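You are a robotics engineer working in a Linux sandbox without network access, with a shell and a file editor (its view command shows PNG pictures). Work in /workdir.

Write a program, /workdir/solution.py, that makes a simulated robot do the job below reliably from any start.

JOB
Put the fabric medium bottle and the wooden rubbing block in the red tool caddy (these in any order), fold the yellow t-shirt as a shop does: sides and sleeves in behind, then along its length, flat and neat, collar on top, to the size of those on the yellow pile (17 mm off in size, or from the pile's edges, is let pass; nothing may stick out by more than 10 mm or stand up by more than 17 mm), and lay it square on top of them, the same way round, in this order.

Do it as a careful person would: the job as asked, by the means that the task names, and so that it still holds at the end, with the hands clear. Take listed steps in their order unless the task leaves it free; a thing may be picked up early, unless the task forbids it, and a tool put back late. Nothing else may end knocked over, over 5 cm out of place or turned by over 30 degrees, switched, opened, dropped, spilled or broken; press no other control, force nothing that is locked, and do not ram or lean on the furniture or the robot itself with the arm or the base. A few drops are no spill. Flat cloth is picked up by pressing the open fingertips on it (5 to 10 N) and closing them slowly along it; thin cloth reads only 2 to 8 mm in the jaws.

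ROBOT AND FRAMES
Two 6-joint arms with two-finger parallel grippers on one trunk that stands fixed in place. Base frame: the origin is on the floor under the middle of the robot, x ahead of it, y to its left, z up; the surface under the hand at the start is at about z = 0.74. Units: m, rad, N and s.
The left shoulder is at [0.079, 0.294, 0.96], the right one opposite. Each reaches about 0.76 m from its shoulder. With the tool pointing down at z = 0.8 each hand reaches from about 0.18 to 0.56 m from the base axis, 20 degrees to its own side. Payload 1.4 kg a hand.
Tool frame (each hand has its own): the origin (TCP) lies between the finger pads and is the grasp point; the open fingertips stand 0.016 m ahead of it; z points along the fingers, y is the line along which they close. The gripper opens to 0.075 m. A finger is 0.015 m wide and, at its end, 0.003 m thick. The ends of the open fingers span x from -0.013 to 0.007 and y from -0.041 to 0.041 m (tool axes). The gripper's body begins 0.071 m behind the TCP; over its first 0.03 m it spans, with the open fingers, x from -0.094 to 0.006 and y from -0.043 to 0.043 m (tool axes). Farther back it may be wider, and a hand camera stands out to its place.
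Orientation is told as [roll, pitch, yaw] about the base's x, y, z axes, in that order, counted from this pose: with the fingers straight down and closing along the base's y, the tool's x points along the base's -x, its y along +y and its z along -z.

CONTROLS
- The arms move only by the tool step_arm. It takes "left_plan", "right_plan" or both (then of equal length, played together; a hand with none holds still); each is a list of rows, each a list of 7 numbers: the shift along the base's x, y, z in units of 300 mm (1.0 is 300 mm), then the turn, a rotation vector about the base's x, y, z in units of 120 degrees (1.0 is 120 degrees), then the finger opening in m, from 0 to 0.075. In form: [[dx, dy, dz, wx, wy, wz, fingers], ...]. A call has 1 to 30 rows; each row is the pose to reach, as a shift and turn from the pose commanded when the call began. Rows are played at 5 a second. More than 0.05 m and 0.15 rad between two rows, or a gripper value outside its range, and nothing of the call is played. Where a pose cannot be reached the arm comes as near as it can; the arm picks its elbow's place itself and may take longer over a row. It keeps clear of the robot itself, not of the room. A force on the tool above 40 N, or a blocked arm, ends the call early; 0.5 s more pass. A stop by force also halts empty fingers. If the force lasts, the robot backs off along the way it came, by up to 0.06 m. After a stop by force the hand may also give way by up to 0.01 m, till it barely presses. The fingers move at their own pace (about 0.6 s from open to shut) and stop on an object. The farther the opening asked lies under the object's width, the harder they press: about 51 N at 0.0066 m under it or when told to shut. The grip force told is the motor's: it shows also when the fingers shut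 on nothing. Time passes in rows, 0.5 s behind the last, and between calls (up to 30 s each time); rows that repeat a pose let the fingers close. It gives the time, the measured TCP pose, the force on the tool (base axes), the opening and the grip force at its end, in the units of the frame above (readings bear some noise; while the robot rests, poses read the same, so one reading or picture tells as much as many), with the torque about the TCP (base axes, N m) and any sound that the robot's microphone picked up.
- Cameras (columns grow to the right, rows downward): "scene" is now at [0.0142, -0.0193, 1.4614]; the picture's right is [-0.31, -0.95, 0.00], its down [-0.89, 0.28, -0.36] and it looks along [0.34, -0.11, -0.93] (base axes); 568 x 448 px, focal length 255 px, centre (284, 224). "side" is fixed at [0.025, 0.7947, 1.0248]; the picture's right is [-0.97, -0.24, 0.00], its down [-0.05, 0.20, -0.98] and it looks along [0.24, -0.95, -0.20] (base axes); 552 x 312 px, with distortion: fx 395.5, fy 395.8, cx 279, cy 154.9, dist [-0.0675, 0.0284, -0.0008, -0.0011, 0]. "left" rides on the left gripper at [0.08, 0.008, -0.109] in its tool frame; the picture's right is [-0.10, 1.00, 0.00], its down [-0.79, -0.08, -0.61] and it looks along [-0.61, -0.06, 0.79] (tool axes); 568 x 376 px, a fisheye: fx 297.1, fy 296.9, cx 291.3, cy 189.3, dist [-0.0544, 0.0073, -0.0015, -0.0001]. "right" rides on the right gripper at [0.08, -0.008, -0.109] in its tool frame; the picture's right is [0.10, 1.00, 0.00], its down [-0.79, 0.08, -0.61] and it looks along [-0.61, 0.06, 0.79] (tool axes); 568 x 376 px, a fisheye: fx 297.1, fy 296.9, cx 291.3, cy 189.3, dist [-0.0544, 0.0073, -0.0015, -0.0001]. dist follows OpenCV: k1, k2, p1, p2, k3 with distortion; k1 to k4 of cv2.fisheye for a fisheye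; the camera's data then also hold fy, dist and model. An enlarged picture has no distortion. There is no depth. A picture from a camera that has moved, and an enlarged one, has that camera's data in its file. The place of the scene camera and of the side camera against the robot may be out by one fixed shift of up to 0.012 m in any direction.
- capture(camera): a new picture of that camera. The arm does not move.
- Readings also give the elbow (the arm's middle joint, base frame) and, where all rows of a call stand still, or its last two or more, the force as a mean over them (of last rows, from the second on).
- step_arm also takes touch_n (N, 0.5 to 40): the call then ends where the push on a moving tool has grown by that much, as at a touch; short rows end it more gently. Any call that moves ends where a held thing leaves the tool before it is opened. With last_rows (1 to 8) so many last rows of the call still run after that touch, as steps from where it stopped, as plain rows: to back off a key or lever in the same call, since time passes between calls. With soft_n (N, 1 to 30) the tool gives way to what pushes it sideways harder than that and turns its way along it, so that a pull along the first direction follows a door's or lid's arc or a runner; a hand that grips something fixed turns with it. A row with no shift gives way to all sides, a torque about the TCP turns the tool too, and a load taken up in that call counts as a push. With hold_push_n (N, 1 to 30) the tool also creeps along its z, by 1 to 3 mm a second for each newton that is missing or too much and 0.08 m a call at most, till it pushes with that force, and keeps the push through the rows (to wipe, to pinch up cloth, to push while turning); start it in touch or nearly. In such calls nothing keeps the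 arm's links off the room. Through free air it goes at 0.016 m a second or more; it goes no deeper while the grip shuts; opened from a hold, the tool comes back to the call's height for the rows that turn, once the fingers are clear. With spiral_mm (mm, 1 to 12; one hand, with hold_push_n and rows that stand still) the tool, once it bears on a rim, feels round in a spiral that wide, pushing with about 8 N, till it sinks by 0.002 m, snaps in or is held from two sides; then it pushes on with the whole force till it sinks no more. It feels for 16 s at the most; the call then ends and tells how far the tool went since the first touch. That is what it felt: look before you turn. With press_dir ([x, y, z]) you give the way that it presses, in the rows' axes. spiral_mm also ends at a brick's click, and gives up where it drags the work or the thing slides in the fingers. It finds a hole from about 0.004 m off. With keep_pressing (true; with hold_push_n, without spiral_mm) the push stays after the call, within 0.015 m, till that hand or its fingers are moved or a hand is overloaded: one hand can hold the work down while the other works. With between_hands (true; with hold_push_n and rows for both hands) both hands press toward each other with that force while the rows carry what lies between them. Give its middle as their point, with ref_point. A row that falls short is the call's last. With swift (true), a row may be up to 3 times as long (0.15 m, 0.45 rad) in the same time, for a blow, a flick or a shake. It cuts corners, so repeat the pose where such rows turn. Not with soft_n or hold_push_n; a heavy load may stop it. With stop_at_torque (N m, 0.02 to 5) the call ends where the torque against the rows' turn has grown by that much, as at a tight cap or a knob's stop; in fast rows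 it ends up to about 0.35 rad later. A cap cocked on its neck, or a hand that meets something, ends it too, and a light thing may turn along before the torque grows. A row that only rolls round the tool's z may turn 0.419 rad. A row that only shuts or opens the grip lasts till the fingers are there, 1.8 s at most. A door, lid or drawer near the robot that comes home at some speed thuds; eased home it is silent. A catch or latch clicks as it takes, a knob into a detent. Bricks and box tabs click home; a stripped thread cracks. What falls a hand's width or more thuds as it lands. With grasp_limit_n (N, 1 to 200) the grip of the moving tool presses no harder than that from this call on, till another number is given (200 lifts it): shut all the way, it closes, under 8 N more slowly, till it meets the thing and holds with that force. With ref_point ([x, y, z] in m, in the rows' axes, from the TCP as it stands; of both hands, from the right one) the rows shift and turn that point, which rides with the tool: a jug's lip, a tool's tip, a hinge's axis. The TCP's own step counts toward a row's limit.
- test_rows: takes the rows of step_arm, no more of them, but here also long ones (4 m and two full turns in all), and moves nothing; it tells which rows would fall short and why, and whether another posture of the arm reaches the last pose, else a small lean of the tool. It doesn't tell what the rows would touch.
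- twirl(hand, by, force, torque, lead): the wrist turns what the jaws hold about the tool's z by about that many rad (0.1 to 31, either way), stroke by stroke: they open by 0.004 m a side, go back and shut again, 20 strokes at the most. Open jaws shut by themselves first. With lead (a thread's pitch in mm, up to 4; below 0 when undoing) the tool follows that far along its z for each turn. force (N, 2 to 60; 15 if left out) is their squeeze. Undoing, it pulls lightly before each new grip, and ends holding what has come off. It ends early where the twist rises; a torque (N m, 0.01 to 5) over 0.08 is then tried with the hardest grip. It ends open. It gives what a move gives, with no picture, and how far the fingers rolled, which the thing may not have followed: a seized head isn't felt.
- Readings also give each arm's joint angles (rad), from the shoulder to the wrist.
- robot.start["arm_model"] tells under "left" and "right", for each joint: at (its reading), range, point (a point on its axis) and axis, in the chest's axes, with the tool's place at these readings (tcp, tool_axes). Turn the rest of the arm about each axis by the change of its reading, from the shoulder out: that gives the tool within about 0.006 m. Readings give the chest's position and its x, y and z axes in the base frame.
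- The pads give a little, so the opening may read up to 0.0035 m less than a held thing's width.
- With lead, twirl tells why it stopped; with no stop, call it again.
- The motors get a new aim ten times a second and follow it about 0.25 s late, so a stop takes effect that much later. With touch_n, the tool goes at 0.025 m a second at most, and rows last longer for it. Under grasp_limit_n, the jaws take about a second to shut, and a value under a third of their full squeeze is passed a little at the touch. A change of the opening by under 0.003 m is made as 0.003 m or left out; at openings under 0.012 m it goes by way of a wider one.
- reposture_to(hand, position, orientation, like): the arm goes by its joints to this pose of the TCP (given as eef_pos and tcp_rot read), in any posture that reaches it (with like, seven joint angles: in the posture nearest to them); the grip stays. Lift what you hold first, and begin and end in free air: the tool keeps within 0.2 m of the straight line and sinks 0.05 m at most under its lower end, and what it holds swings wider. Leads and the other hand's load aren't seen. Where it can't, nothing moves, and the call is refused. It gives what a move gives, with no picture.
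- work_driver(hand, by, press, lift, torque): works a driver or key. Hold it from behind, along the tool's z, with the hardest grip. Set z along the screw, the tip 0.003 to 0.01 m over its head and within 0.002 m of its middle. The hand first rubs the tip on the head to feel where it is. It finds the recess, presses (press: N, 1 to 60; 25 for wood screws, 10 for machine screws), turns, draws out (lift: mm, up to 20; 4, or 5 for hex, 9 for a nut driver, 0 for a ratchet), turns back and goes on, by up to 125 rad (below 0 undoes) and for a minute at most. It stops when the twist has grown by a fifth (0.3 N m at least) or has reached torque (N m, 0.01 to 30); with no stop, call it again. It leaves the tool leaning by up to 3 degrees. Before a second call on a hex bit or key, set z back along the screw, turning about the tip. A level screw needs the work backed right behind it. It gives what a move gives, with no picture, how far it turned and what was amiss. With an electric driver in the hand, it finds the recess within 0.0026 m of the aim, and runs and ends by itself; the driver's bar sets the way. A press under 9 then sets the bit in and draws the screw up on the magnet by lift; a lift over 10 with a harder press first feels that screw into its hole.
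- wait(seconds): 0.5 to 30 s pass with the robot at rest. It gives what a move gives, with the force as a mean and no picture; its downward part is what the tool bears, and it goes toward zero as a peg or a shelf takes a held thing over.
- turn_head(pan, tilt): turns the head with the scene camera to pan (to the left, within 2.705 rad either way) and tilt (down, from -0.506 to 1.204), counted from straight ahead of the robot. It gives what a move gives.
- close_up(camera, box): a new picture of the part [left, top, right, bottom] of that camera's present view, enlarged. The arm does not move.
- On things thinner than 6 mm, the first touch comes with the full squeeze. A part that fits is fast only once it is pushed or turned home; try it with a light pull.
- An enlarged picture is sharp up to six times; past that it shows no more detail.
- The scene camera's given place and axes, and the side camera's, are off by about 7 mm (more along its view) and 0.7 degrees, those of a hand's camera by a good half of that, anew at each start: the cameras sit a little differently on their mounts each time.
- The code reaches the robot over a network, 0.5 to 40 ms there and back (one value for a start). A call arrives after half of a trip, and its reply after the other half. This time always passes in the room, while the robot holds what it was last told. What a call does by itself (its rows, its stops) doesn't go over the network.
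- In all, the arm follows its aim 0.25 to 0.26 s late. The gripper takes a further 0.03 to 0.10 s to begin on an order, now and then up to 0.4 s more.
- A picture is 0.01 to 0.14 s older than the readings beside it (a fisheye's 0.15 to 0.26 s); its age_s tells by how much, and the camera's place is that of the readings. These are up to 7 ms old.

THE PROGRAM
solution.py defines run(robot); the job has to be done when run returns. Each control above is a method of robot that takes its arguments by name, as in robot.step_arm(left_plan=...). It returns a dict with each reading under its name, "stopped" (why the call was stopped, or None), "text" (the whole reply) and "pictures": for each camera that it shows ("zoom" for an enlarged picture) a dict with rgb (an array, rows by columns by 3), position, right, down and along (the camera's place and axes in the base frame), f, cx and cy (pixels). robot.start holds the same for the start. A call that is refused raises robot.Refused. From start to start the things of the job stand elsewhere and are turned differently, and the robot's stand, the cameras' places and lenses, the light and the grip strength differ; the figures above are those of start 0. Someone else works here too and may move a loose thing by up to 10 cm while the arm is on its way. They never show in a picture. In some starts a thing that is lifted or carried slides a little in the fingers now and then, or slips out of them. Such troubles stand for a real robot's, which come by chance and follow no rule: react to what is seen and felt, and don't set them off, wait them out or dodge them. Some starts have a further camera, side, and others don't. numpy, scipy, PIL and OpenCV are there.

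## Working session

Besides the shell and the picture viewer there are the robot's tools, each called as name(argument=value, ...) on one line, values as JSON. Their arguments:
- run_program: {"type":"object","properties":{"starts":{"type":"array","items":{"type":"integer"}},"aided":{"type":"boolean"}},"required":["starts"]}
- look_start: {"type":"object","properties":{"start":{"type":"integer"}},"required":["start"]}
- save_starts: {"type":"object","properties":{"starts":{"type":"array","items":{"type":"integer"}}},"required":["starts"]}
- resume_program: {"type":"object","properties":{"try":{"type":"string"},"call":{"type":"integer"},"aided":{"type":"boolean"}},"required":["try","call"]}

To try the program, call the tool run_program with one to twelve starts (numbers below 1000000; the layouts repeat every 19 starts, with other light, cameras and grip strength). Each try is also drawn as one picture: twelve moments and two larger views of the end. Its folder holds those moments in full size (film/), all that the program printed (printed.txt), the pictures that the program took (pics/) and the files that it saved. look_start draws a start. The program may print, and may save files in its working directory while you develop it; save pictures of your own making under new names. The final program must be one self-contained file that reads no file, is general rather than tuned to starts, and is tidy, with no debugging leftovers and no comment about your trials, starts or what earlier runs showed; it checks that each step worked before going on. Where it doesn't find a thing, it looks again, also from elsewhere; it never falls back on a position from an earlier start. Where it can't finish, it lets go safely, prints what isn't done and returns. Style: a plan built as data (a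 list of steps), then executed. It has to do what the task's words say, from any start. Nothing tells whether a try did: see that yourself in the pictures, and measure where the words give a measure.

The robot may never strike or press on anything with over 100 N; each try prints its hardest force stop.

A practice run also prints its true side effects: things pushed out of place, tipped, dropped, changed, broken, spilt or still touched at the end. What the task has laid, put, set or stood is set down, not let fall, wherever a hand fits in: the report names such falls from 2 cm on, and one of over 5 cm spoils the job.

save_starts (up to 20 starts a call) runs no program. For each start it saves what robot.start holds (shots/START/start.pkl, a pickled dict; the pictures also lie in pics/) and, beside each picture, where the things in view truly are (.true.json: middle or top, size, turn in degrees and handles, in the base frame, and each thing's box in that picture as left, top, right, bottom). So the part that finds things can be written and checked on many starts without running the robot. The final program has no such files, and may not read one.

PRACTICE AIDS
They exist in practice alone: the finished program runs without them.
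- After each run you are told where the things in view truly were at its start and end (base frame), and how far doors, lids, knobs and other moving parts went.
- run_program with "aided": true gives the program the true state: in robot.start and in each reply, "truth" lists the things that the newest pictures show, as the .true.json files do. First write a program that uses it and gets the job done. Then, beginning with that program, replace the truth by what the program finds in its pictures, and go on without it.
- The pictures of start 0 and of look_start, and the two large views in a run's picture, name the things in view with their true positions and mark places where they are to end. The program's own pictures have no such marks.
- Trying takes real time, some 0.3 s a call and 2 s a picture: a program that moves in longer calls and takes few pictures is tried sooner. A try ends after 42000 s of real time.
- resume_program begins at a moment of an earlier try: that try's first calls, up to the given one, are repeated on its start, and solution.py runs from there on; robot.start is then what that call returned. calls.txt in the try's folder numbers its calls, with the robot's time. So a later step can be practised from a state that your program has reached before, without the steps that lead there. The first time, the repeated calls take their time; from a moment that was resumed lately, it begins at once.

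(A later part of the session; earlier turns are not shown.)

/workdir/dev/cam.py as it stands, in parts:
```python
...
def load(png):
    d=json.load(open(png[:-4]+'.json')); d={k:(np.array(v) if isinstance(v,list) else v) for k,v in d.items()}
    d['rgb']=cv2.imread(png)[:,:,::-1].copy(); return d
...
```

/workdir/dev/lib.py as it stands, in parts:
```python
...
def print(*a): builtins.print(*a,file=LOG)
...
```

```bash
cd /workdir; W=170 dev/lg.sh 027 1 5 8 | grep -v hardest | cut -c1-220 | head -120; cat dev/lg.sh dev/zo.py dev/sheet.py
```

```text
===== 5 fold the sides and sleeves in behind
#92 move<carry_cloth TEST left hand would fall short: row 5 (row 5: the arm would meet the other arm; short by 0.025 m and 0.035 rad; another posture of the arm reaches t
#94 t=116.0 move<carry_cloth n=26 L p=[ 0.2599 -0.0518 1.0463] e=[ 5 4 -1] lean=[ -5 12 -24] F=[1.6, -0.6, 1.6] w=0.0029 g=57.0
#94 t=116.0 move<carry_cloth n=26 R p=[ 0.6289 -0.0888 1.0463] e=[-3 0 -1] lean=[-7 54 9] F=[-2.4, 0.0, 0.6] w=0.0049 g=6.1
#95 t=122.1 move<carry_cloth n=26 L p=[ 0.2601 -0.002 0.7544] e=[ 0 -2 -1] lean=[-5 -2 0] F=[5.2, -5.2, -1.9] w=0.0029 g=57.0
#95 t=122.1 move<carry_cloth n=26 R p=[ 0.6331 -0.0353 0.7544] e=[-4 -2 -1] lean=[-7 40 8] F=[-0.7, -0.1, 4.8] w=0.0049 g=6.9
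#97 t=122.9 move<let_go n=1 L p=[0.2592 0.0069 0.7539] e=[-2 -1 -1] lean=[-5 -2 0] F=[3.0, -5.8, -3.7] w=0.0238 g=0.0
#97 t=122.9 move<let_go n=1 R p=[ 0.639 -0.0257 0.7571] e=[ 1 -1 2] lean=[-7 41 9] F=[-12.0, -7.6, 2.8] w=0.0241 g=0.7
#99 t=123.9 move<let_go n=2 L p=[0.2624 0.0126 0.7833] e=[ 1 -4 -2] lean=[-5 -2 0] F=[0.4, -1.9, -3.1] w=0.0238 g=0.1
#99 t=123.9 move<let_go n=2 R p=[ 0.6377 -0.0158 0.7793] e=[-1 1 -6] lean=[-7 43 9] F=[0.3, -0.6, -2.7] w=0.0241 g=0.0
#101 t=128.1 move<park n=17 L p=[0.3749 0.4185 1.1165] e=[-5 -2 -3] lean=[16 59 0] F=[-2.6, -1.5, -3.5] w=0.0447 g=0.1
#101 t=128.1 move<park n=17 R p=[ 0.4189 -0.427 1.2811] e=[-1 -7 1] lean=[-17 81 0] F=[-0.2, 0.0, -3.9] w=0.0449 g=0.0
#102 t=128.9 park<let_go reposture_to {'hand': 'left', 'position': [0.3785664589542971, 0.4039510150040743, 1.127613269520564], 'orientation': [-2.7755575615628914e-17, -
#103 t=129.6 park<let_go reposture_to {'hand': 'right', 'position': [0.4203914278786677, -0.41265415491203605, 1.2636066124148093], 'orientation': [1.942890293094024e-16,
errors {'left': ([-6.9, -3.6, -2.2, 1.5, -0.2, -0. , 0.2, -2.2, 1.7]), 'right': ([-20.2, -5.8, 1.7, -0.1, -0.1, -0.3, -2.7, -1.1, 1.6])}
TRUTH (last seen) yellow t-shirt {'centre': [0.478, -0.095, 0.747], 'corners': [[0.241, -0.165, 0.753], [0.669, -0.181, 0.756], [0.673, -0.022, 0.75], [0.26, 0.021, 0.743
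TRUTH (last seen) pile {'centre': [0.424, -0.567, 0.771], 'yaw': -95.0, 'tilt': 0}
===== 6 draw the pile within reach of both hands
#104 look<shirt_points close_up
 > side_line (Frame(origin=([0.2401, 0.0216]), angle=np.float64(-5.862707425257967)), np.float64(0.001483611199061526))
 > side_line (Frame(origin=([ 0.2236, -0.1677]), angle=np.float64(-6.254025284401521)), np.float64(0.0033565740799737943))
 > measure_strip (Frame(origin=([ 0.6757, -0.1201]), angle=np.float64(-6.058366354829744)), np.float64(0.19161582043297623))
#105 look<see_print close_up
 > register (([23.8, 16.4, -0. , 0. , -0. , -2.7]), 592)
 > see_pile Frame(origin=([ 0.421 , -0.5683]), angle=np.float64(-5.828640381098414))
#107 t=133.8 move<slide_pile n=14 R p=[ 0.4186 -0.5643 0.8109] e=[-2 4 3] lean=[-6 -1 1] F=[-0.4, 1.2, 2.3] w=0.0751 g=0.0
#108 t=134.6 slide_pile<fetch_pile n=1 R p=[ 0.4205 -0.5655 0.7989] e=[-1 3 4] lean=[-6 0 0] F=[-1.0, 0.3, 2.5] w=0.0751 g=0.1
#109 t=135.7 touch_down<slide_pile n=3 R p=[ 0.4213 -0.5664 0.7866] e=[0 2 6] lean=[-6 0 0] F=[0.2, 1.6, 2.3] w=0.0751 g=0.1
#110 t=136.9 touch_down<slide_pile n=3 R p=[ 0.4214 -0.5666 0.7774] e=[0 2 6] lean=[-6 0 0] F=[-0.1, 0.1, 4.2] w=0.0751 g=0.1
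#111 t=138.1 touch_down<slide_pile n=3 R p=[ 0.4211 -0.5665 0.776 ] e=[0 2 6] lean=[-6 0 0] F=[-0.6, -0.2, 10.8] w=0.0751 g=0.1
#112 t=142.2 slide_pile<fetch_pile n=18 R p=[ 0.3736 -0.3221 0.7762] e=[ 4 -12 6] lean=[-4 1 -3] F=[3.4, -7.4, 12.3] w=0.0745 g=0.0
#113 t=143.0 slide_pile<fetch_pile n=1 R p=[ 0.3701 -0.3102 0.7762] e=[ 5 -14 6] lean=[-4 1 -3] F=[4.2, -6.5, 12.6] w=0.0745 g=0.0
#114 t=144.3 slide_pile<fetch_pile n=4 R p=[ 0.3719 -0.3123 0.8098] e=[ 2 -2 0] lean=[-5 1 0] F=[0.3, 0.5, -3.2] w=0.0751 g=0.1
#116 t=147.6 move<park n=13 R p=[ 0.4165 -0.4209 1.2743] e=[-3 -1 -6] lean=[-15 78 0] F=[0.3, 2.0, -2.4] w=0.0449 g=0.0
#117 t=148.3 park<slide_pile reposture_to {'hand': 'right', 'position': [0.4203914278786677, -0.41265415491203605, 1.2636066124148093], 'orientation': [1.942890293094024e
#118 look<see_print close_up
#119 look<see_print close_up
#120 look<see_print close_up
 > register (([11.4, 11.7, 0. , -0. , -0. , -2.4]), 742)
 > see_pile Frame(origin=([ 0.3687, -0.3159]), angle=np.float64(-3.0876947035888045))
errors {'left': ([-6.9, -3.6, -2.2, 1.5, -0.2, -0. , 0.2, -2.2, 1.7]), 'right': ([-20.2, -5.8, 1.7, -0.1, -0.1, -0.3, -2.7, -1.1, 1.6])}
TRUTH (last seen) yellow t-shirt {'centre': [0.478, -0.095, 0.747], 'corners': [[0.241, -0.165, 0.753], [0.669, -0.181, 0.756], [0.673, -0.022, 0.75], [0.26, 0.021, 0.743
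TRUTH (last seen) pile {'centre': [0.373, -0.315, 0.771], 'yaw': -93.0, 'tilt': 0}
===== 7 fold the shirt along its length and lay it on the pile
#121 look<shirt_points close_up
 > side_line (Frame(origin=([0.2419, 0.0213]), angle=np.float64(-5.846338155211541)), np.float64(0.0012687308327499192))
 > side_line (Frame(origin=([ 0.2218, -0.1678]), angle=np.float64(-6.198308050619641)), np.float64(0.004380526203188659))
 > measure_strip (Frame(origin=([ 0.675, -0.12 ]), angle=np.float64(-6.022323102915591)), np.float64(0.1915493561002529))
#123 t=154.6 move<approach n=19 L p=[ 0.2742 -0.2473 0.845 ] e=[2 1 3] lean=[-98 38 0] F=[-0.3, -0.4, 2.0] w=0.0597 g=0.0
#123 t=154.6 move<approach n=19 R p=[ 0.264 -0.3682 0.8446] e=[-1 4 3] lean=[77 35 1] F=[1.1, -0.3, 2.1] w=0.06 g=0.0
#124 sight<fold_onto_pile capture
 > register (([-5. , 0.7, 0.1, 0. , 0.8, -0.4]), 400)
#125 sight<fold_onto_pile capture
 > register (([ 6.2, -3.5, -0.2, -0.4, -1. , 0.2]), 542)
#127 t=157.2 move<approach n=8 L p=[ 0.4387 -0.0401 0.8111] e=[-3 3 1] lean=[-98 37 -1] F=[-0.8, -0.2, 2.8] w=0.0447 g=0.0
#127 t=157.2 move<approach n=8 R p=[ 0.4258 -0.1472 0.8099] e=[-5 -1 0] lean=[78 32 1] F=[-6.6, -1.4, 0.8] w=0.0449 g=0.0
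#128 sight<home_in capture
 > register (([-0.1, -1.5, 2.7, 0.2, 0.6, 0.6]), 970)
#129 sight<home_in capture
 > register (([-2.2, -0.5, -0.5, -0.2, 0.7, -0.3]), 512)
#131 t=158.5 move<approach n=2 L p=[ 0.4406 -0.0427 0.788 ] e=[-4 3 1] lean=[-98 37 -1] F=[-0.5, -0.1, 2.4] w=0.0447 g=0.0
#131 t=158.5 move<approach n=2 R p=[ 0.4318 -0.1466 0.7887] e=[-4 -1 1] lean=[78 32 1] F=[-4.8, -0.7, 0.9] w=0.0449 g=0.1
#132 t=159.6 press_on<pinch n=2 L p=[ 0.4435 -0.0454 0.7594] e=[-1 1 2] lean=[-98 38 0] F=[0.2, 0.2, 2.6] w=0.0447 g=0.2
#132 t=159.6 press_on<pinch n=2 R p=[ 0.4342 -0.1473 0.7588] e=[-2 -2 1] lean=[78 32 1] F=[-5.6, 0.6, 2.2] w=0.0449 g=0.1
#133 t=160.8 touch_down<press_on n=3 L p=[ 0.4432 -0.046 0.7528] e=[-2 0 6] lean=[-98 38 0] F=[-2.9, 1.3, 6.1] w=0.0447 g=0.1
#133 t=160.8 touch_down<press_on n=3 R p=[ 0.435 -0.1473 0.753 ] e=[-1 -2 6] lean=[78 32 1] F=[-0.4, 0.1, 2.1] w=0.0449 g=0.1
#134 t=161.9 touch_down<press_on n=3 L p=[ 0.4432 -0.047 0.752 ] e=[-2 -1 6] lean=[-98 38 0] F=[-4.1, 3.6, 9.0] w=0.0447 g=0.1
#134 t=161.9 touch_down<press_on n=3 R p=[ 0.4345 -0.1451 0.7493] e=[-1 1 6] lean=[78 32 1] F=[-4.9, -1.9, 10.3] w=0.0449 g=0.1
#135 t=163.1 touch_down<press_on n=3 R p=[ 0.4348 -0.1448 0.7483] e=[-1 1 6] lean=[78 32 1] F=[-0.7, -1.2, 8.1] w=0.0449 g=0.2
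#136 sight<pinch capture
 > register (([-0.8, 0.3, -0.7, 0.2, 0.2, 0. ]), 102)
#137 sight<pinch capture
 > register (([-0. , -1.4, -1.1, -0.4, 0.1, -0.2]), 116)
misses {'left': ([ 0.0014, -0.004 , 0. ]), 'right': ([0.004 , 0.0017, 0. ])}
#138 t=164.0 pinch<fold_onto_pile n=1 L p=[ 0.4472 -0.0497 0.7715] e=[ 2 -4 -2] lean=[-98 39 1] F=[0.4, 0.4, -3.2] w=0.0447 g=0.1
#138 t=164.0 pinch<fold_onto_pile n=1 R p=[ 0.4399 -0.1443 0.7746] e=[4 2 2] lean=[78 33 0] F=[0.4, -0.1, -2.5] w=0.0449 g=0.0
#140 t=165.4 move<approach n=3 L p=[ 0.44 -0.0418 0.7857] e=[-3 0 -1] lean=[-99 38 0] F=[5.5, -3.0, -1.5] w=0.0447 g=0.0
#140 t=165.4 move<approach n=3 R p=[ 0.4345 -0.1474 0.793 ] e=[3 0 5] lean=[77 32 0] F=[-1.5, -0.5, 2.5] w=0.0449 g=0.1
#141 t=166.4 press_on<pinch n=2 L p=[ 0.4412 -0.0413 0.7598] e=[-2 1 3] lean=[-98 38 -1] F=[-0.9, 0.6, 2.6] w=0.0447 g=0.0
#141 t=166.4 press_on<pinch n=2 R p=[ 0.4296 -0.1501 0.7607] e=[-2 -3 3] lean=[78 31 2] F=[-6.0, 0.3, 1.2] w=0.0449 g=0.1
#142 t=167.5 touch_down<press_on n=3 L p=[ 0.4423 -0.0423 0.7525] e=[-1 0 6] lean=[-98 38 0] F=[0.2, 0.0, 3.1] w=0.0447 g=0.0
#142 t=167.5 touch_down<press_on n=3 R p=[ 0.4323 -0.1492 0.7552] e=[ 0 -2 6] lean=[78 31 2] F=[-0.8, 0.1, 1.8] w=0.0449 g=0.1
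#143 t=168.7 touch_down<press_on n=3 L p=[ 0.4418 -0.0443 0.749 ] e=[-2 -2 6] lean=[-98 39 0] F=[-2.7, 1.5, 9.1] w=0.0447 g=0.0
#143 t=168.7 touch_down<press_on n=3 R p=[ 0.4328 -0.1486 0.7495] e=[ 1 -1 6] lean=[78 31 2] F=[-2.0, -0.2, 4.1] w=0.0449 g=0.2
#144 t=169.8 touch_down<press_on n=3 L p=[ 0.4421 -0.0443 0.7493] e=[-1 -2 6] lean=[-98 39 0] F=[-1.5, 1.5, 8.1] w=0.0447 g=0.1
#144 t=169.8 touch_down<press_on n=3 R p=[ 0.4326 -0.1473 0.7478] e=[1 0 6] lean=[78 32 2] F=[-1.8, -0.8, 9.1] w=0.0449 g=0.0
#145 t=171.0 touch_down<press_on n=3 R p=[ 0.4326 -0.1472 0.7483] e=[1 0 6] lean=[78 32 2] F=[-1.3, -1.7, 9.1] w=0.0449 g=0.0
#146 sight<pinch capture
 > register (([-0.5, 0.2, -0.3, 0.1, 0.1, 0. ]), 120)
#147 sight<pinch capture
 > register (([ 0.1, -1.2, -0.8, -0.3, 0.1, -0.1]), 86)
misses {'left': ([ 0.0003, -0.0013, 0. ]), 'right': ([ 0.0017, -0.0007, 0. ])}
held {'left': ([-0.2352, 0.0477]), 'right': ([-0.2341, -0.0492])} {'left': ([-0. , -0.0016, -0.0003, 0.004 , 0.0117, 0.0096]), 'right': ([-0.0023, -0.0005, -0.0012, -0.00
HOOK pinched
#148 t=176.8 grip<pinch n=1 L p=[ 0.4461 -0.0479 0.749 ] e=[ 3 -6 6] lean=[-98 40 0] F=[-5.4, 4.1, 8.0] w=0.0061 g=44.0
#148 t=176.8 grip<pinch n=1 R p=[ 0.437 -0.1443 0.7489] e=[5 3 6] lean=[78 33 1] F=[-2.6, -0.4, 7.6] w=0.0064 g=12.4
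#149 look<fold_onto_pile close_up
#150 fold_onto_pile capture
#151 fold_onto_pile capture
#152 t=178.0 fold_onto_pile wait {'seconds': 0.5}
TRUTH pinched yellow t-shirt {'centre': [0.48, -0.095, 0.747], 'corners': [[0.264, -0.164, 0.752], [0.658, -0.181, 0.756], [0.663, -0.023, 0.751], [0.295, 0.03, 0.743]], 
TRUTH pinched pile {'centre': [0.373, -0.315, 0.771], 'yaw': -93.0, 'tilt': 0}
HOOK lifted
#154 t=180.9 move<carry_cloth n=11 L p=[ 0.4439 -0.0466 1.0109] e=[-2 1 -6] lean=[-98 42 8] F=[8.2, -5.3, 4.3] w=0.0061 g=43.7
#154 t=180.9 move<carry_cloth n=11 R p=[ 0.445 -0.1429 1.0177] e=[8 1 1] lean=[78 33 0] F=[-7.2, -0.1, -4.0] w=0.0064 g=11.3
#155 fold_onto_pile close_up
#156 look<fold_onto_pile close_up
#157 t=182.1 fold_onto_pile wait {'seconds': 0.5}
TRUTH lifted yellow t-shirt {'centre': [0.446, -0.089, 0.913], 'corners': [[0.394, -0.183, 0.84], [0.482, -0.183, 0.837], [0.507, -0.007, 0.804], [0.401, 0.02, 0.861]], '
TRUTH lifted pile {'centre': [0.373, -0.315, 0.771], 'yaw': -93.0, 'tilt': 0}
HOOK over
#159 t=187.8 move<carry_cloth n=19 L p=[ 0.4875 -0.2739 0.9879] e=[-4 -2 3] lean=[-86 75 18] F=[-9.1, 9.2, -1.9] w=0.0058 g=42.3
#159 t=187.8 move<carry_cloth n=19 R p=[ 0.4887 -0.3741 0.9879] e=[3 0 3] lean=[78 33 -7] F=[-9.2, 3.6, -4.1] w=0.0061 g=11.6
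#160 fold_onto_pile close_up
#161 look<fold_onto_pile close_up
#162 t=189.0 fold_onto_pile wait {'seconds': 0.5}
TRUTH over yellow t-shirt {'centre': [0.488, -0.33, 0.879], 'corners': [[0.456, -0.257, 0.807], [0.433, -0.411, 0.814], [0.542, -0.41, 0.767], [0.524, -0.252, 0.775]], 't
TRUTH over pile {'centre': [0.373, -0.315, 0.771], 'yaw': -93.0, 'tilt': 0}
#164 t=195.8 move<carry_cloth n=27 L p=[ 0.2635 -0.2579 0.8038] e=[ 0 2 -4] lean=[-99 37 0] F=[4.6, -11.4, -1.3] w=0.0058 g=42.5
#164 t=195.8 move<carry_cloth n=27 R p=[ 0.2591 -0.3571 0.8102] e=[1 5 2] lean=[78 35 1] F=[2.5, -0.8, -1.2] w=0.0061 g=10.7
#!/bin/sh
# lg.sh RUN START FROMSTEP [TOSTEP]
awk -v a=$3 -v b=${4:-99} '/^=====/{k=$2} k>=a&&k<=b' /workdir/runs/$1_start$2/log.txt | grep -v "None ..stops so far\|^saved\|^  File\|^    [a-z^]\|Traceback\|TRUTH.*pile0" | sed -e 's/rt=[0-9]* //' -e 's/array//g' -e 's/t=None //' -e "s/ {'camera.*//" -e 's/\[".*//' -e 's/  */ /g' | cut -c1-${W:-150}
"""zo.py RUN starts(comma) from_index [max]: ortho views of zoom pictures"""
import sys,glob,json; sys.path.insert(0,'/workdir/dev'); sys.path.insert(0,'/workdir')
from cam import load
from main import *
run=sys.argv[1]; starts=sys.argv[2].split(','); first=int(sys.argv[3]); mx=int(sys.argv[4]) if len(sys.argv)>4 else 4
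box=eval(sys.argv[5]) if len(sys.argv)>5 else (.14,.76,-.48,.14); cell=float(sys.argv[6]) if len(sys.argv)>6 else .0016
rows=[]
for s in starts:
    fs=[f for f in sorted(glob.glob(f'/workdir/runs/{run}_start{s}/pics/*_zoom.png')) if int(f.split('/')[-1][:3])>=first]
    row=[]
    for f in fs:
        p=load(f); v=View(p)
        g=np.stack(np.meshgrid(np.arange(box[1],box[0],-cell),np.arange(box[3],box[2],-cell),indexing='ij'),-1)
        px=(v.project(raised(g,.745))-.5).astype(np.float32)
        im=cv2.remap(np.ascontiguousarray(p['rgb']),px[...,0],px[...,1],cv2.INTER_AREA)
        if (im.sum(2)>0).mean()<.55 and len(sys.argv)<=5: continue
        cv2.putText(im,f'{s}:'+f.split('/')[-1][:3],(3,14),0,.5,(255,255,255),1)
        row.append(im)
    row=row[:mx]; row+=[row[0]*0]*(mx-len(row)); rows.append(np.hstack(row))
cv2.imwrite('/workdir/dev/t.png',np.vstack(rows)[...,::-1])
"""sheet.py cols cellw files...: contact sheet -> dev/t.png"""
import sys,cv2,numpy as np
cols=int(sys.argv[1]); w=int(sys.argv[2]); ims=[]
for f in sys.argv[3:]:
    im=cv2.imread(f); h=int(w*0.8); s=min(w/im.shape[1],h/im.shape[0]); im=cv2.resize(im,None,fx=s,fy=s,interpolation=cv2.INTER_AREA)
    c=np.zeros((h,w,3),np.uint8); c[:im.shape[0],:im.shape[1]]=im[:h,:w]
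    cv2.putText(c,f.split('_start')[-1].replace('/pics','').replace('.png',''),(3,14),0,.5,(255,255,255),1); ims.append(c)
while len(ims)%cols: ims.append(ims[0]*0)
cv2.imwrite('/workdir/dev/t.png',np.vstack([np.hstack(ims[i:i+cols]) for i in range(0,len(ims),cols)]))
```

```bash
cd /workdir; for s in 1 2 18; do echo start $s; grep -B12 '^saved' runs/027_start$s/log.txt | grep -o '^#[0-9]* t=[0-9.]* rt=[0-9]*\|^saved.*' | awk '/^#/{l=$0} /^saved/{print l, $0}'; done; ls runs/027_start18/pics/*zoom.png | tr '\n' ' '; python3 - <<'E'
import json,glob
for f in sorted(glob.glob('/workdir/runs/027_start18/pics/*zoom.json')):
    d=json.load(open(f)); print(f[-13:], d.get('position'))
E
```

```text
start 1
#15 t=17.4 rt=51 saved 0 at call 17
#39 t=44.8 rt=129 saved 1 at call 40
#66 t=74.8 rt=213 saved 2 at call 67
#80 t=87.6 rt=387 saved 3 at call 80
#91 t=102.9 rt=738 saved 4 at call 91
#103 t=129.6 rt=1306 saved 5 at call 103
#117 t=148.3 rt=1375 saved 6 at call 120
#178 t=206.3 rt=2528 saved 7 at call 178
#197 t=228.7 rt=2940 saved 8 at call 198
start 2
#15 t=17.9 rt=50 saved 0 at call 17
#40 t=46.5 rt=129 saved 1 at call 41
#64 t=73.2 rt=213 saved 2 at call 65
#83 t=95.2 rt=566 saved 3 at call 83
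#94 t=110.8 rt=987 saved 4 at call 94
#105 t=134.2 rt=1446 saved 5 at call 105
#120 t=156.0 rt=1536 saved 6 at call 123
#180 t=213.0 rt=2577 saved 7 at call 180
start 18
#15 t=17.1 rt=44 saved 0 at call 17
#39 t=45.5 rt=126 saved 1 at call 40
#63 t=69.1 rt=204 saved 2 at call 64
#76 t=84.4 rt=438 saved 3 at call 76
#86 t=95.4 rt=723 saved 4 at call 86
#98 t=118.3 rt=1222 saved 5 at call 98
#112 t=135.7 rt=1284 saved 6 at call 113
#171 t=192.8 rt=2292 saved 7 at call 171
runs/027_start18/pics/008_zoom.png runs/027_start18/pics/020_zoom.png runs/027_start18/pics/021_zoom.png runs/027_start18/pics/048_zoom.png runs/027_start18/pics/049_zoom.png runs/027_start18/pics/075_zoom.png runs/027_start18/pics/076_zoom.png runs/027_start18/pics/091_zoom.png runs/027_start18/pics/118_zoom.png runs/027_start18/pics/119_zoom.png runs/027_start18/pics/134_zoom.png runs/027_start18/pics/135_zoom.png runs/027_start18/pics/166_zoom.png runs/027_start18/pics/172_zoom.png runs/027_start18/pics/173_zoom.png runs/027_start18/pics/178_zoom.png runs/027_start18/pics/179_zoom.png runs/027_start18/pics/184_zoom.png runs/027_start18/pics/185_zoom.png runs/027_start18/pics/198_zoom.png runs/027_start18/pics/199_zoom.png runs/027_start18/pics/202_zoom.png runs/027_start18/pics/219_zoom.png runs/027_start18/pics/235_zoom.png runs/027_start18/pics/236_zoom.png runs/027_start18/pics/237_zoom.png runs/027_start18/pics/253_zoom.png runs/027_start18/pics/254_zoom.png runs/027_start18/pics/255_zoom.png runs/027_start18/pics/261_zoom.png 008_zoom.json [0.0336, -0.012, 1.4757]
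020_zoom.json [0.0336, -0.012, 1.4757]
021_zoom.json [0.0336, -0.012, 1.4757]
048_zoom.json [0.0336, -0.012, 1.4757]
049_zoom.json [0.0336, -0.012, 1.4757]
075_zoom.json [0.0336, -0.012, 1.4757]
076_zoom.json [0.0336, -0.012, 1.4757]
091_zoom.json [0.0336, -0.012, 1.4757]
118_zoom.json [0.0336, -0.012, 1.4757]
119_zoom.json [0.0336, -0.012, 1.4757]
134_zoom.json [0.0335, -0.012, 1.4757]
135_zoom.json [0.0336, -0.012, 1.4757]
166_zoom.json [0.0332, -0.0119, 1.4758]
172_zoom.json [0.1567, 0.8252, 1.0351]
173_zoom.json [0.0336, -0.012, 1.4757]
178_zoom.json [0.1567, 0.8252, 1.0351]
179_zoom.json [0.0336, -0.012, 1.4757]
184_zoom.json [0.1567, 0.8252, 1.0351]
185_zoom.json [0.0336, -0.012, 1.4757]
198_zoom.json [0.0335, -0.012, 1.4757]
199_zoom.json [0.1567, 0.8252, 1.0351]
202_zoom.json [0.0336, -0.012, 1.4757]
219_zoom.json [0.0336, -0.012, 1.4757]
235_zoom.json [0.0336, -0.012, 1.4757]
236_zoom.json [0.0336, -0.012, 1.4757]
237_zoom.json [0.0336, -0.012, 1.4757]
253_zoom.json [0.0336, -0.012, 1.4757]
254_zoom.json [0.0336, -0.012, 1.4757]
255_zoom.json [0.0336, -0.012, 1.4757]
261_zoom.json [0.0336, -0.012, 1.4757]
```

```bash
cd /workdir; python3 - <<'E'
import json,glob,os
fs=[]
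for s in (18,1,10):
    z=sorted(glob.glob(f'/workdir/runs/027_start{s}/pics/*zoom.png'))
    side=[f for f in z if json.load(open(f[:-4]+'.json'))['position'][2]<1.3]
    fs+=side[:4]
os.system('python3 dev/sheet.py 4 400 '+' '.join(fs))
E
```

```text
(no output)
```

View /workdir/dev/t.png

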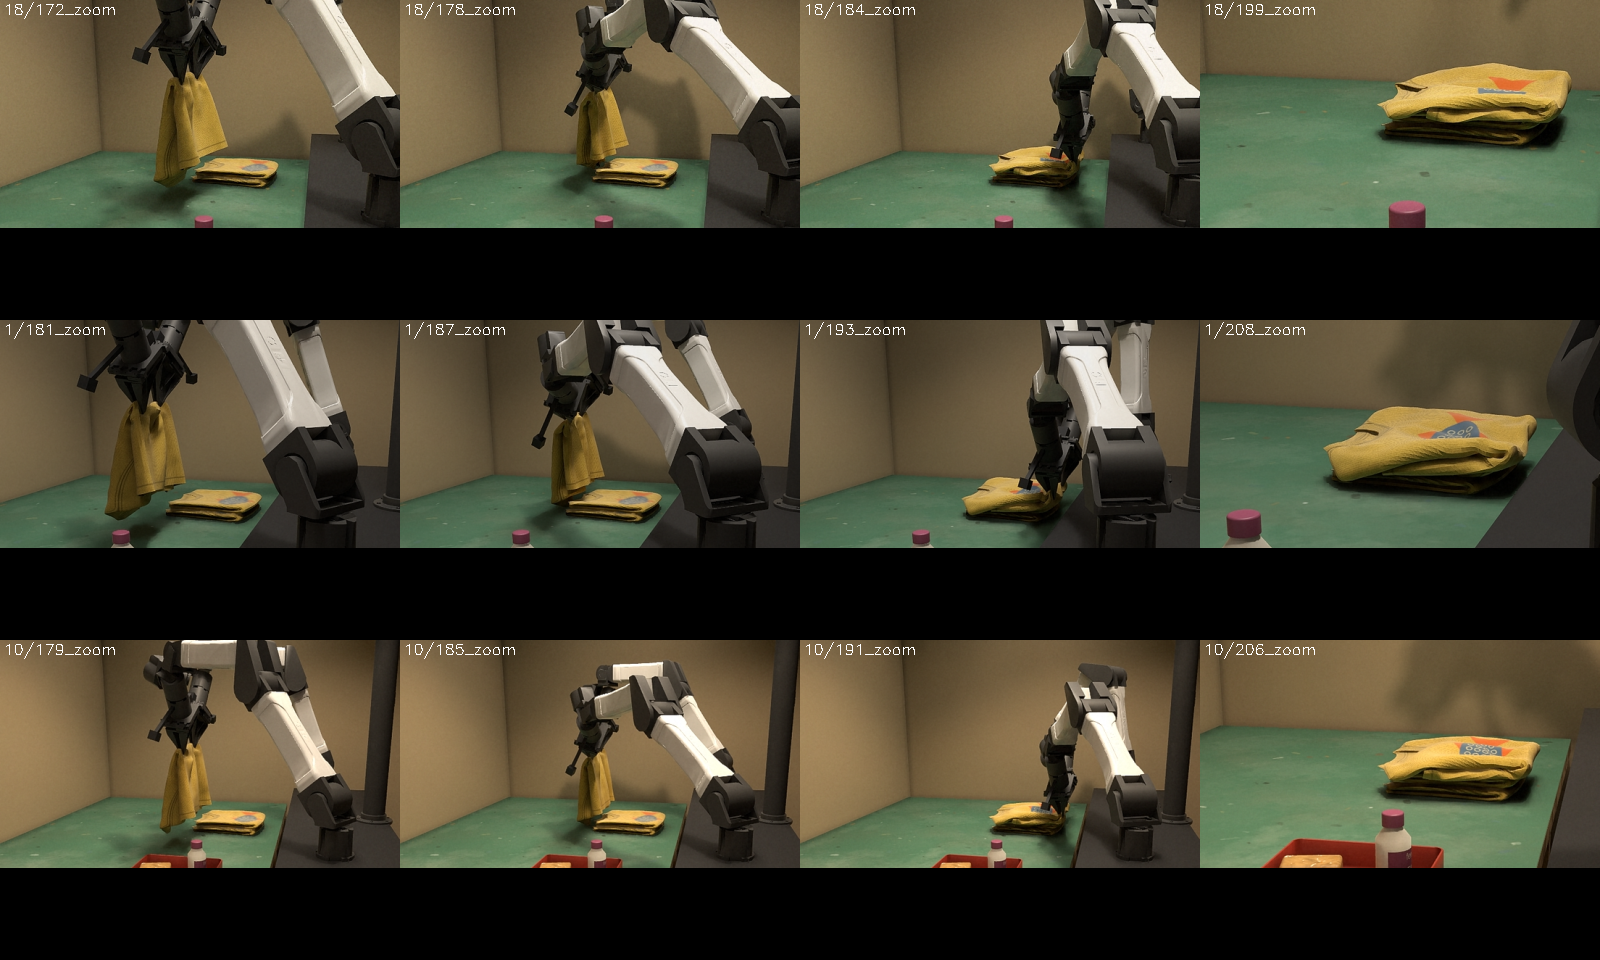

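```bash
cd /workdir; cp -r src dev/src_027; grep -n "PUSH_LEANS\|def stroke\|def push_pile\|def fetch_pile\|def return_pile\|CRAMPED" dev/src_021/*.py; sed -n '/^# -* the pile/,/^def fetch_pile/p' dev/src_021/f_fold.py; sed -n '/^def return_pile/,$p' dev/src_021/f_fold.py; cat dev/dry_stubs.py; cat dev/dry.py
```

```text
dev/src_021/d_arms.py:35:PUSH_CHANGES, CRAMPED_CHANGES = lean_changes(0, 9), lean_changes(42, 21)
dev/src_021/f_fold.py:169:PUSH_LEANS = {1: [(90, -12), (-90, 44)], -1: [(-90, 0)]}
dev/src_021/f_fold.py:173:def stroke(job, goal, side, lean, changes, nearer):
dev/src_021/f_fold.py:197:def push_pile(job, goal, side):
dev/src_021/f_fold.py:200:    changes = [PUSH_CHANGES, CRAMPED_CHANGES] if side < 0 else [PUSH_CHANGES[:9]]
dev/src_021/f_fold.py:202:        poses, end = max((stroke(job, goal, side, *way, nearer) for way in itertools.product(PUSH_LEANS[side], changes)),
dev/src_021/f_fold.py:224:def fetch_pile(job):
dev/src_021/f_fold.py:280:def return_pile(job):
# ---------------------------------------------------------------- the pile

# How the right hand may be held to push the pile from its left (1) or right (-1) side, as (yaw, pitch).
PUSH_LEANS = {1: [(90, -12), (-90, 44)], -1: [(-90, 0)]}
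PUSH_GAP, PUSH_DOWN = 0.02, 4


def stroke(job, goal, side, lean, changes, nearer):
    """The right hand's poses, as far as it reaches, for pushing the pile to goal, and where the pile then is.

    Where the hand has to turn or roll, its fingers close up, so that both tips stay near the pile's foot.
    """
    pile, poses, reached = job.pile, [], job.pile
    way = pile.local(goal.origin)
    contact = (-nearer or -0.055 * np.clip(way[0] / max(abs(way[1]), 0.01), -0.5, 0.5), side * FOLDED_WIDTH / 2)
    frames = [pile.shifted((0, side * PUSH_GAP))] + [
        Frame(pile.at(part * way), pile.angle + part * (goal.angle - pile.angle))
        for part in np.linspace(0, 1, 2 + int(abs(way[1]) / 0.015))]
    for frame in frames:
        job.set_pile(frame if poses else pile, job.pile_top)
        square = Pose(raised(frame.at(contact), TABLE_Z + 0.01), np.array([frame.angle + lean[0], lean[1], 0]), 0.075)
        pose = job.arms.posture("right", square, changes, slack=0.016)
        if pose is None:
            break
        askew = np.sin(np.radians(abs(pose.lean - square.lean)[::2].max()))
        poses.append(pose.opened(min(0.075, 0.011 / max(askew, 0.01))))
        reached = job.pile
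    job.set_pile(pile, job.pile_top)
    return poses, reached


def push_pile(job, goal, side):
    """Slides the pile toward goal with the fingertips on the table against its foot. Returns whether the hand could."""
    arms = job.arms
    changes = [PUSH_CHANGES, CRAMPED_CHANGES] if side < 0 else [PUSH_CHANGES[:9]]
    for nearer in (0.0, 0.015, 0.03, 0.045):
        poses, end = max((stroke(job, goal, side, *way, nearer) for way in itertools.product(PUSH_LEANS[side], changes)),
                         key=lambda found: len(found[0]))
        if len(poses) > 2:
            break
        goal = job.pile.shifted((0, -side * 0.06))
    else:
        return False
    arms.move({"right": [poses[0].shifted(raised((0, 0.02), 0.085))]})
    if side < 0:
        job.sight("right", job.pile.place(PILE_OUTLINE))
    arms.move({"right": [poses[0].shifted(0.055 * UP)]}, pace=0.015)
    arms.settle({"right": poses[0]}, keep=LEVEL)
    arms.play([{"right": replace(poses[0], tip=arms.aim["right"].tip - 0.045 * UP)}], pace=0.012)
    if arms.touch_down(["right"], PINCH_PUSH) and arms.measured("right").tip[2] < TABLE_Z + 0.03:
        level = arms.aim["right"].tip[2] - poses[0].tip[2]
        arms.play([{"right": pose.shifted(level * UP)} for pose in poses[1:]], hold_push_n=PUSH_DOWN, **DOWNWARD)
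        job.set_pile(end, job.pile_top)
        arms.play([{"right": arms.aim["right"].shifted(raised(0.02 * side * end.axes[1], 0.012))}])
    arms.park(["right"], rise=0.09)
    return True


def fetch_pile(job):
def return_pile(job):
    """Pushes the pile back to its place, following it by the print of the shirt that now lies on top."""
    home = job.pile_home
    marker, _ = see_print(job, job.pile.origin, job.pile_top)
    slip, twist = marker.local(job.pile.origin), job.pile.angle - marker.angle
    for _ in range(4):
        if home.local(job.pile.origin)[1] < 0.01 or not push_pile(job, home, 1):
            break
        marker, _ = see_print(job, job.pile.origin, job.pile_top)
        job.set_pile(Frame(marker.at(slip), marker.angle + twist), job.pile_top)
    if np.linalg.norm(home.local(job.pile.origin)) > 0.04:
        raise Trouble("the pile is not back in its place")

M.locate_shirt=lambda job,g,o:(g,None); M.measure_strip=lambda job:(job.shirt.shifted((.45,0)),.184,np.zeros((0,5))); M.see_pile=lambda job,near:job.pile
M.see_print=lambda job,near,z:(job.pile,None)
"""kinematic dry run of the cloth steps with vision stubbed"""
import sys,pickle,time; sys.path[:0]=['/workdir/dev','/workdir']
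import numpy as np, main as M
from main import *
np.set_printoptions(precision=3,suppress=True,linewidth=190)
XY=[(.193,-.14),(.243,-.19),(.293,-.29),(.193,-.19),(.343,-.14),(.193,-.19),(.243,-.14),(.293,-.19),(.293,-.24),(.343,-.19),(.243,-.19),(.243,-.24),(.193,-.24),(.343,-.14),(.293,-.29),(.243,-.24),(.293,-.14),(.193,-.24),(.193,-.09)]
P=[(.338,-.506,10),(.424,-.567,-5),(.425,-.682,3),(.321,-.572,14),(.444,-.469,-2),(.379,-.571,-4),(.395,-.537,-5),(.44,-.583,-4),(.416,-.618,8),(.498,-.587,1),(.368,-.542,-5),(.406,-.611,10),(.345,-.611,5),(.501,-.533,5),(.483,-.669,-10),(.394,-.614,-16),(.391,-.537,-1),(.324,-.644,5),(.404,-.485,-1)]
LAY={k:XY[k]+P[k] for k in range(19)}; LAY[98]=(.343,-.24,.51,-.64,8); LAY[99]=(.293,-.29,.49,-.69,-12)
V='-v' in sys.argv; Q='-q' in sys.argv
class Mock:
    class Refused(Exception): pass
    def __init__(s):
        s.start=pickle.load(open('/workdir/shots/0/start.pkl','rb')); s.st=dict(s.start,stopped=None,text=''); s.t=0; s.reset()
    def reset(s): s.stat=dict(slackL=9,slackR=9,gap=9,room=9,turn=0)
    def pose(s,h):
        turn=Rotation.from_euler('xyz',s.st[h+'_tcp_rot']).as_matrix()@FINGERS_DOWN
        return np.array(s.st[h+'_eef_pos'])+turn@TCP_TO_TIP,turn
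    def test_rows(s,**k): return {'text':'every row is in reach'}
    def reposture_to(s,hand,position,orientation,like):
        s.st[hand+'_eef_pos']=np.array(position); s.st[hand+'_tcp_rot']=np.array(orientation); s.cmd.pop(hand,None); return dict(s.st)
    cmd={}
    def step_arm(s,**kw):
        hs=[h for h in HANDS if h+'_plan' in kw]; base={h:(np.array(s.st[h+'_eef_pos'])-s.cmd.pop(h,0)*UP,Rotation.from_euler('xyz',s.st[h+'_tcp_rot'])) for h in hs}
        n=len(kw[hs[0]+'_plan'])
        for i in range(n):
            for h in hs:
                r=kw[h+'_plan'][i]; p=base[h][0]+np.array(r[:3])*.3; R=Rotation.from_rotvec(np.array(r[3:6])*np.radians(120))*base[h][1]
                prev=np.array(kw[h+'_plan'][i-1]) if i else np.zeros(7)
                assert np.linalg.norm(np.array(r[:3])-prev[:3])*.3<.05,(h,i)
                turn=(R*Rotation.from_euler('xyz',s.st[h+'_tcp_rot']).inv()).magnitude(); assert turn<.15,turn
                s.st[h+'_eef_pos']=p; s.st[h+'_tcp_rot']=R.as_euler('xyz'); s.st[h+'_width']=max(r[6],.003); s.st[h+'_wrist_force']=[0,0,12]
                if 'hold_push_n' in kw: s.st[h+'_eef_pos']=p+((job.pile_top+.003 if action.__name__ in('fetch_pile','return_pile') else .7475)-s.pose(h)[0][2])*UP; s.cmd[h]=.006
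            sh={h:arm_shape(h,s.pose(h)[0],s.pose(h)[1][None]) for h in HANDS}
            gap=(np.linalg.norm(sh['left'][0][0][:,None]-sh['right'][0][0],axis=2)-ARM_ROOM-ARM_ROOM[:,None]).min()
            room=min((np.linalg.norm((q:=sh[h][0][0][-len(PART_ROOM):])-np.clip(q,lo,hi),axis=1)-PART_ROOM).min() for h in HANDS for nm,(lo,hi) in [*job.arms.obstacles.items(),('p',PLATFORM)] if nm!='pile')
            for k,v in dict(slackL=sh['left'][1][0],slackR=sh['right'][1][0],gap=gap,room=room).items(): s.stat[k]=min(s.stat[k],round(float(v),3))
            if V and (i%3==2 or i==n-1 or min(sh[h][1][0] for h in hs)<.005):
                job.arms.reading=s.st; print('   ',*[f"{h[0]} {job.arms.measured(h).tip} {job.arms.measured(h).lean.round()} {s.st[h+'_width']:.3f}" for h in hs],round(gap,3),round(room,3),[round(float(sh[h][1][0]),3) for h in hs])
        s.t+=n*.2+.5; return dict(s.st)
M.print=lambda *a:None
exec(open('/workdir/dev/dry_stubs.py').read())
for k in [int(a) for a in sys.argv[1:] if a[0]!='-'] or LAY:
    x0,yc,px,py,pa=LAY[k]; m=Mock(); job=Job(m); job.arms.park(rise=0)
    job.shirt=Frame(np.array([x0,yc]),0.); job.table_edge=x0-.045; job.pile_home=Frame(np.array([px,py]),pa); job.set_pile(job.pile_home,PILE_Z)
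    job.arms.obstacles['wall']=((-1,-2,0),(2,yc-.542,2)); job.avoid('caddy',np.array([x0+.155,yc+.385])+CORNERS*CADDY_SIZE,.78)
    job.avoid('bottle',np.array([x0+.105,yc+.393])+CORNERS*.024,.844)
    job.sight=lambda *a:None; job.hook=lambda *a:None
    print('==',k,LAY[k])
    for name,action,*a in PLAN[3:]:
        m.reset(); t0=m.t; c0=time.process_time()
        if V: print(name)
        try: action(job,*a)
        except Trouble as e: print('  TROUBLE',name,e); break
        st=m.stat
        if not Q or min(st['slackL'],st['slackR'])<.012 or st['gap']<-.005 or st['room']<-.003:
            print(f'  {action.__name__:15s} t={m.t-t0:.0f} cpu={time.process_time()-c0:.1f}',m.stat,*([job.pile.origin,round(job.pile.angle)] if 'pile' in action.__name__ else [job.arms.aim[h].tip for h in HANDS]+[job.arms.aim[h].lean.round() for h in HANDS] if 'take' in action.__name__ else []))
```

```bash
cd /workdir; sed -n '94,101p' runs/027_start18/calls.txt | cut -c1-150; grep -n "^#9[5-9]" runs/027_start18/log.txt | cut -c1-120; for s in 1 2 4 10 13 18; do grep "TRUTH.*yellow" runs/027_start$s/log.txt | sed -n '6p' | cut -c1-700; done
```

```text
94 112.6 s step_arm
95 112.8 s test_rows
96 116.8 s step_arm
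97 117.6 s reposture_to
98 118.3 s reposture_to
99 118.3 s close_up
100 118.7 s close_up
101 119.2 s test_rows
137:#96 t=116.8 rt=1218 move<park n=17 L p=[0.3765 0.4213 1.1164] e=[-4  1 -4] lean=[16 59  0] F=[-1.6, -0.7, -1.0] w=0.
138:#96 t=116.8 rt=1218 move<park n=17 R p=[ 0.4183 -0.4258  1.2815] e=[-2 -6  1] lean=[-17  80   1] F=[0.5, -0.2, -0.3]
139:#97 t=117.6 rt=1220 park<let_go reposture_to {'hand': 'left', 'position': [0.3664708229990922, 0.41496349324737686, 
140:#98 t=118.3 rt=1222 park<let_go reposture_to {'hand': 'right', 'position': [0.40640548589440983, -0.4140524443397875
147:#99 t=None rt=1223 look<shirt_points close_up {'camera': 'scene', 'box': [231, 143, 375, 325]}
TRUTH (last seen) yellow t-shirt {'centre': [0.478, -0.095, 0.747], 'corners': [[0.241, -0.165, 0.753], [0.669, -0.181, 0.756], [0.673, -0.022, 0.75], [0.26, 0.021, 0.743]], 'top_z': 0.767, 'own_corners': [[0.255, -0.037, 0.742], [0.248, -0.116, 0.742], [0.578, -0.081, 0.741], [0.584, -0.156, 0.754]], 'lies_open': 0.55, 'neck': [0.673, -0.113, 0.742]}
TRUTH (last seen) yellow t-shirt {'centre': [0.478, -0.089, 0.748], 'corners': [[0.243, -0.156, 0.741], [0.666, -0.193, 0.748], [0.674, -0.035, 0.756], [0.283, 0.042, 0.742]], 'top_z': 0.772, 'own_corners': [[0.283, 0.042, 0.742], [0.253, -0.088, 0.742], [0.599, -0.046, 0.741], [0.573, -0.153, 0.753]], 'lies_open': 0.53, 'neck': [0.674, -0.113, 0.742]}
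TRUTH (last seen) yellow t-shirt {'centre': [0.503, -0.081, 0.748], 'corners': [[0.269, -0.147, 0.738], [0.709, -0.159, 0.743], [0.698, -0.014, 0.751], [0.286, 0.026, 0.751]], 'top_z': 0.767, 'own_corners': [[0.284, -0.032, 0.737], [0.287, -0.085, 0.72], [0.612, -0.023, 0.741], [0.614, -0.146, 0.75]], 'lies_open': 0.49, 'neck': [0.697, -0.104, 0.742]}
TRUTH (last seen) yellow t-shirt {'centre': [0.476, -0.085, 0.747], 'corners': [[0.24, -0.163, 0.742], [0.669, -0.182, 0.749], [0.668, -0.022, 0.753], [0.258, 0.031, 0.746]], 'top_z': 0.762, 'own_corners': [[0.25, -0.013, 0.742], [0.247, -0.092, 0.742], [0.59, -0.034, 0.741], [0.581, -0.148, 0.75]], 'lies_open': 0.54, 'neck': [0.672, -0.11, 0.742]}
TRUTH (last seen) yellow t-shirt {'centre': [0.49, -0.086, 0.746], 'corners': [[0.262, -0.148, 0.715], [0.681, -0.18, 0.747], [0.687, -0.019, 0.748], [0.273, 0.024, 0.748]], 'top_z': 0.762, 'own_corners': [[0.289, -0.028, 0.717], [0.286, -0.087, 0.706], [0.594, -0.029, 0.741], [0.596, -0.158, 0.748]], 'lies_open': 0.5, 'neck': [0.688, -0.109, 0.742]}
TRUTH (last seen) yellow t-shirt {'centre': [0.471, -0.094, 0.746], 'corners': [[0.234, -0.161, 0.752], [0.624, -0.207, 0.752], [0.658, -0.01, 0.741], [0.25, 0.021, 0.747]], 'top_z': 0.771, 'own_corners': [[0.247, -0.035, 0.742], [0.244, -0.111, 0.742], [0.582, -0.087, 0.741], [0.578, -0.147, 0.751]], 'lies_open': 0.57, 'neck': [0.67, -0.104, 0.742]}
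```

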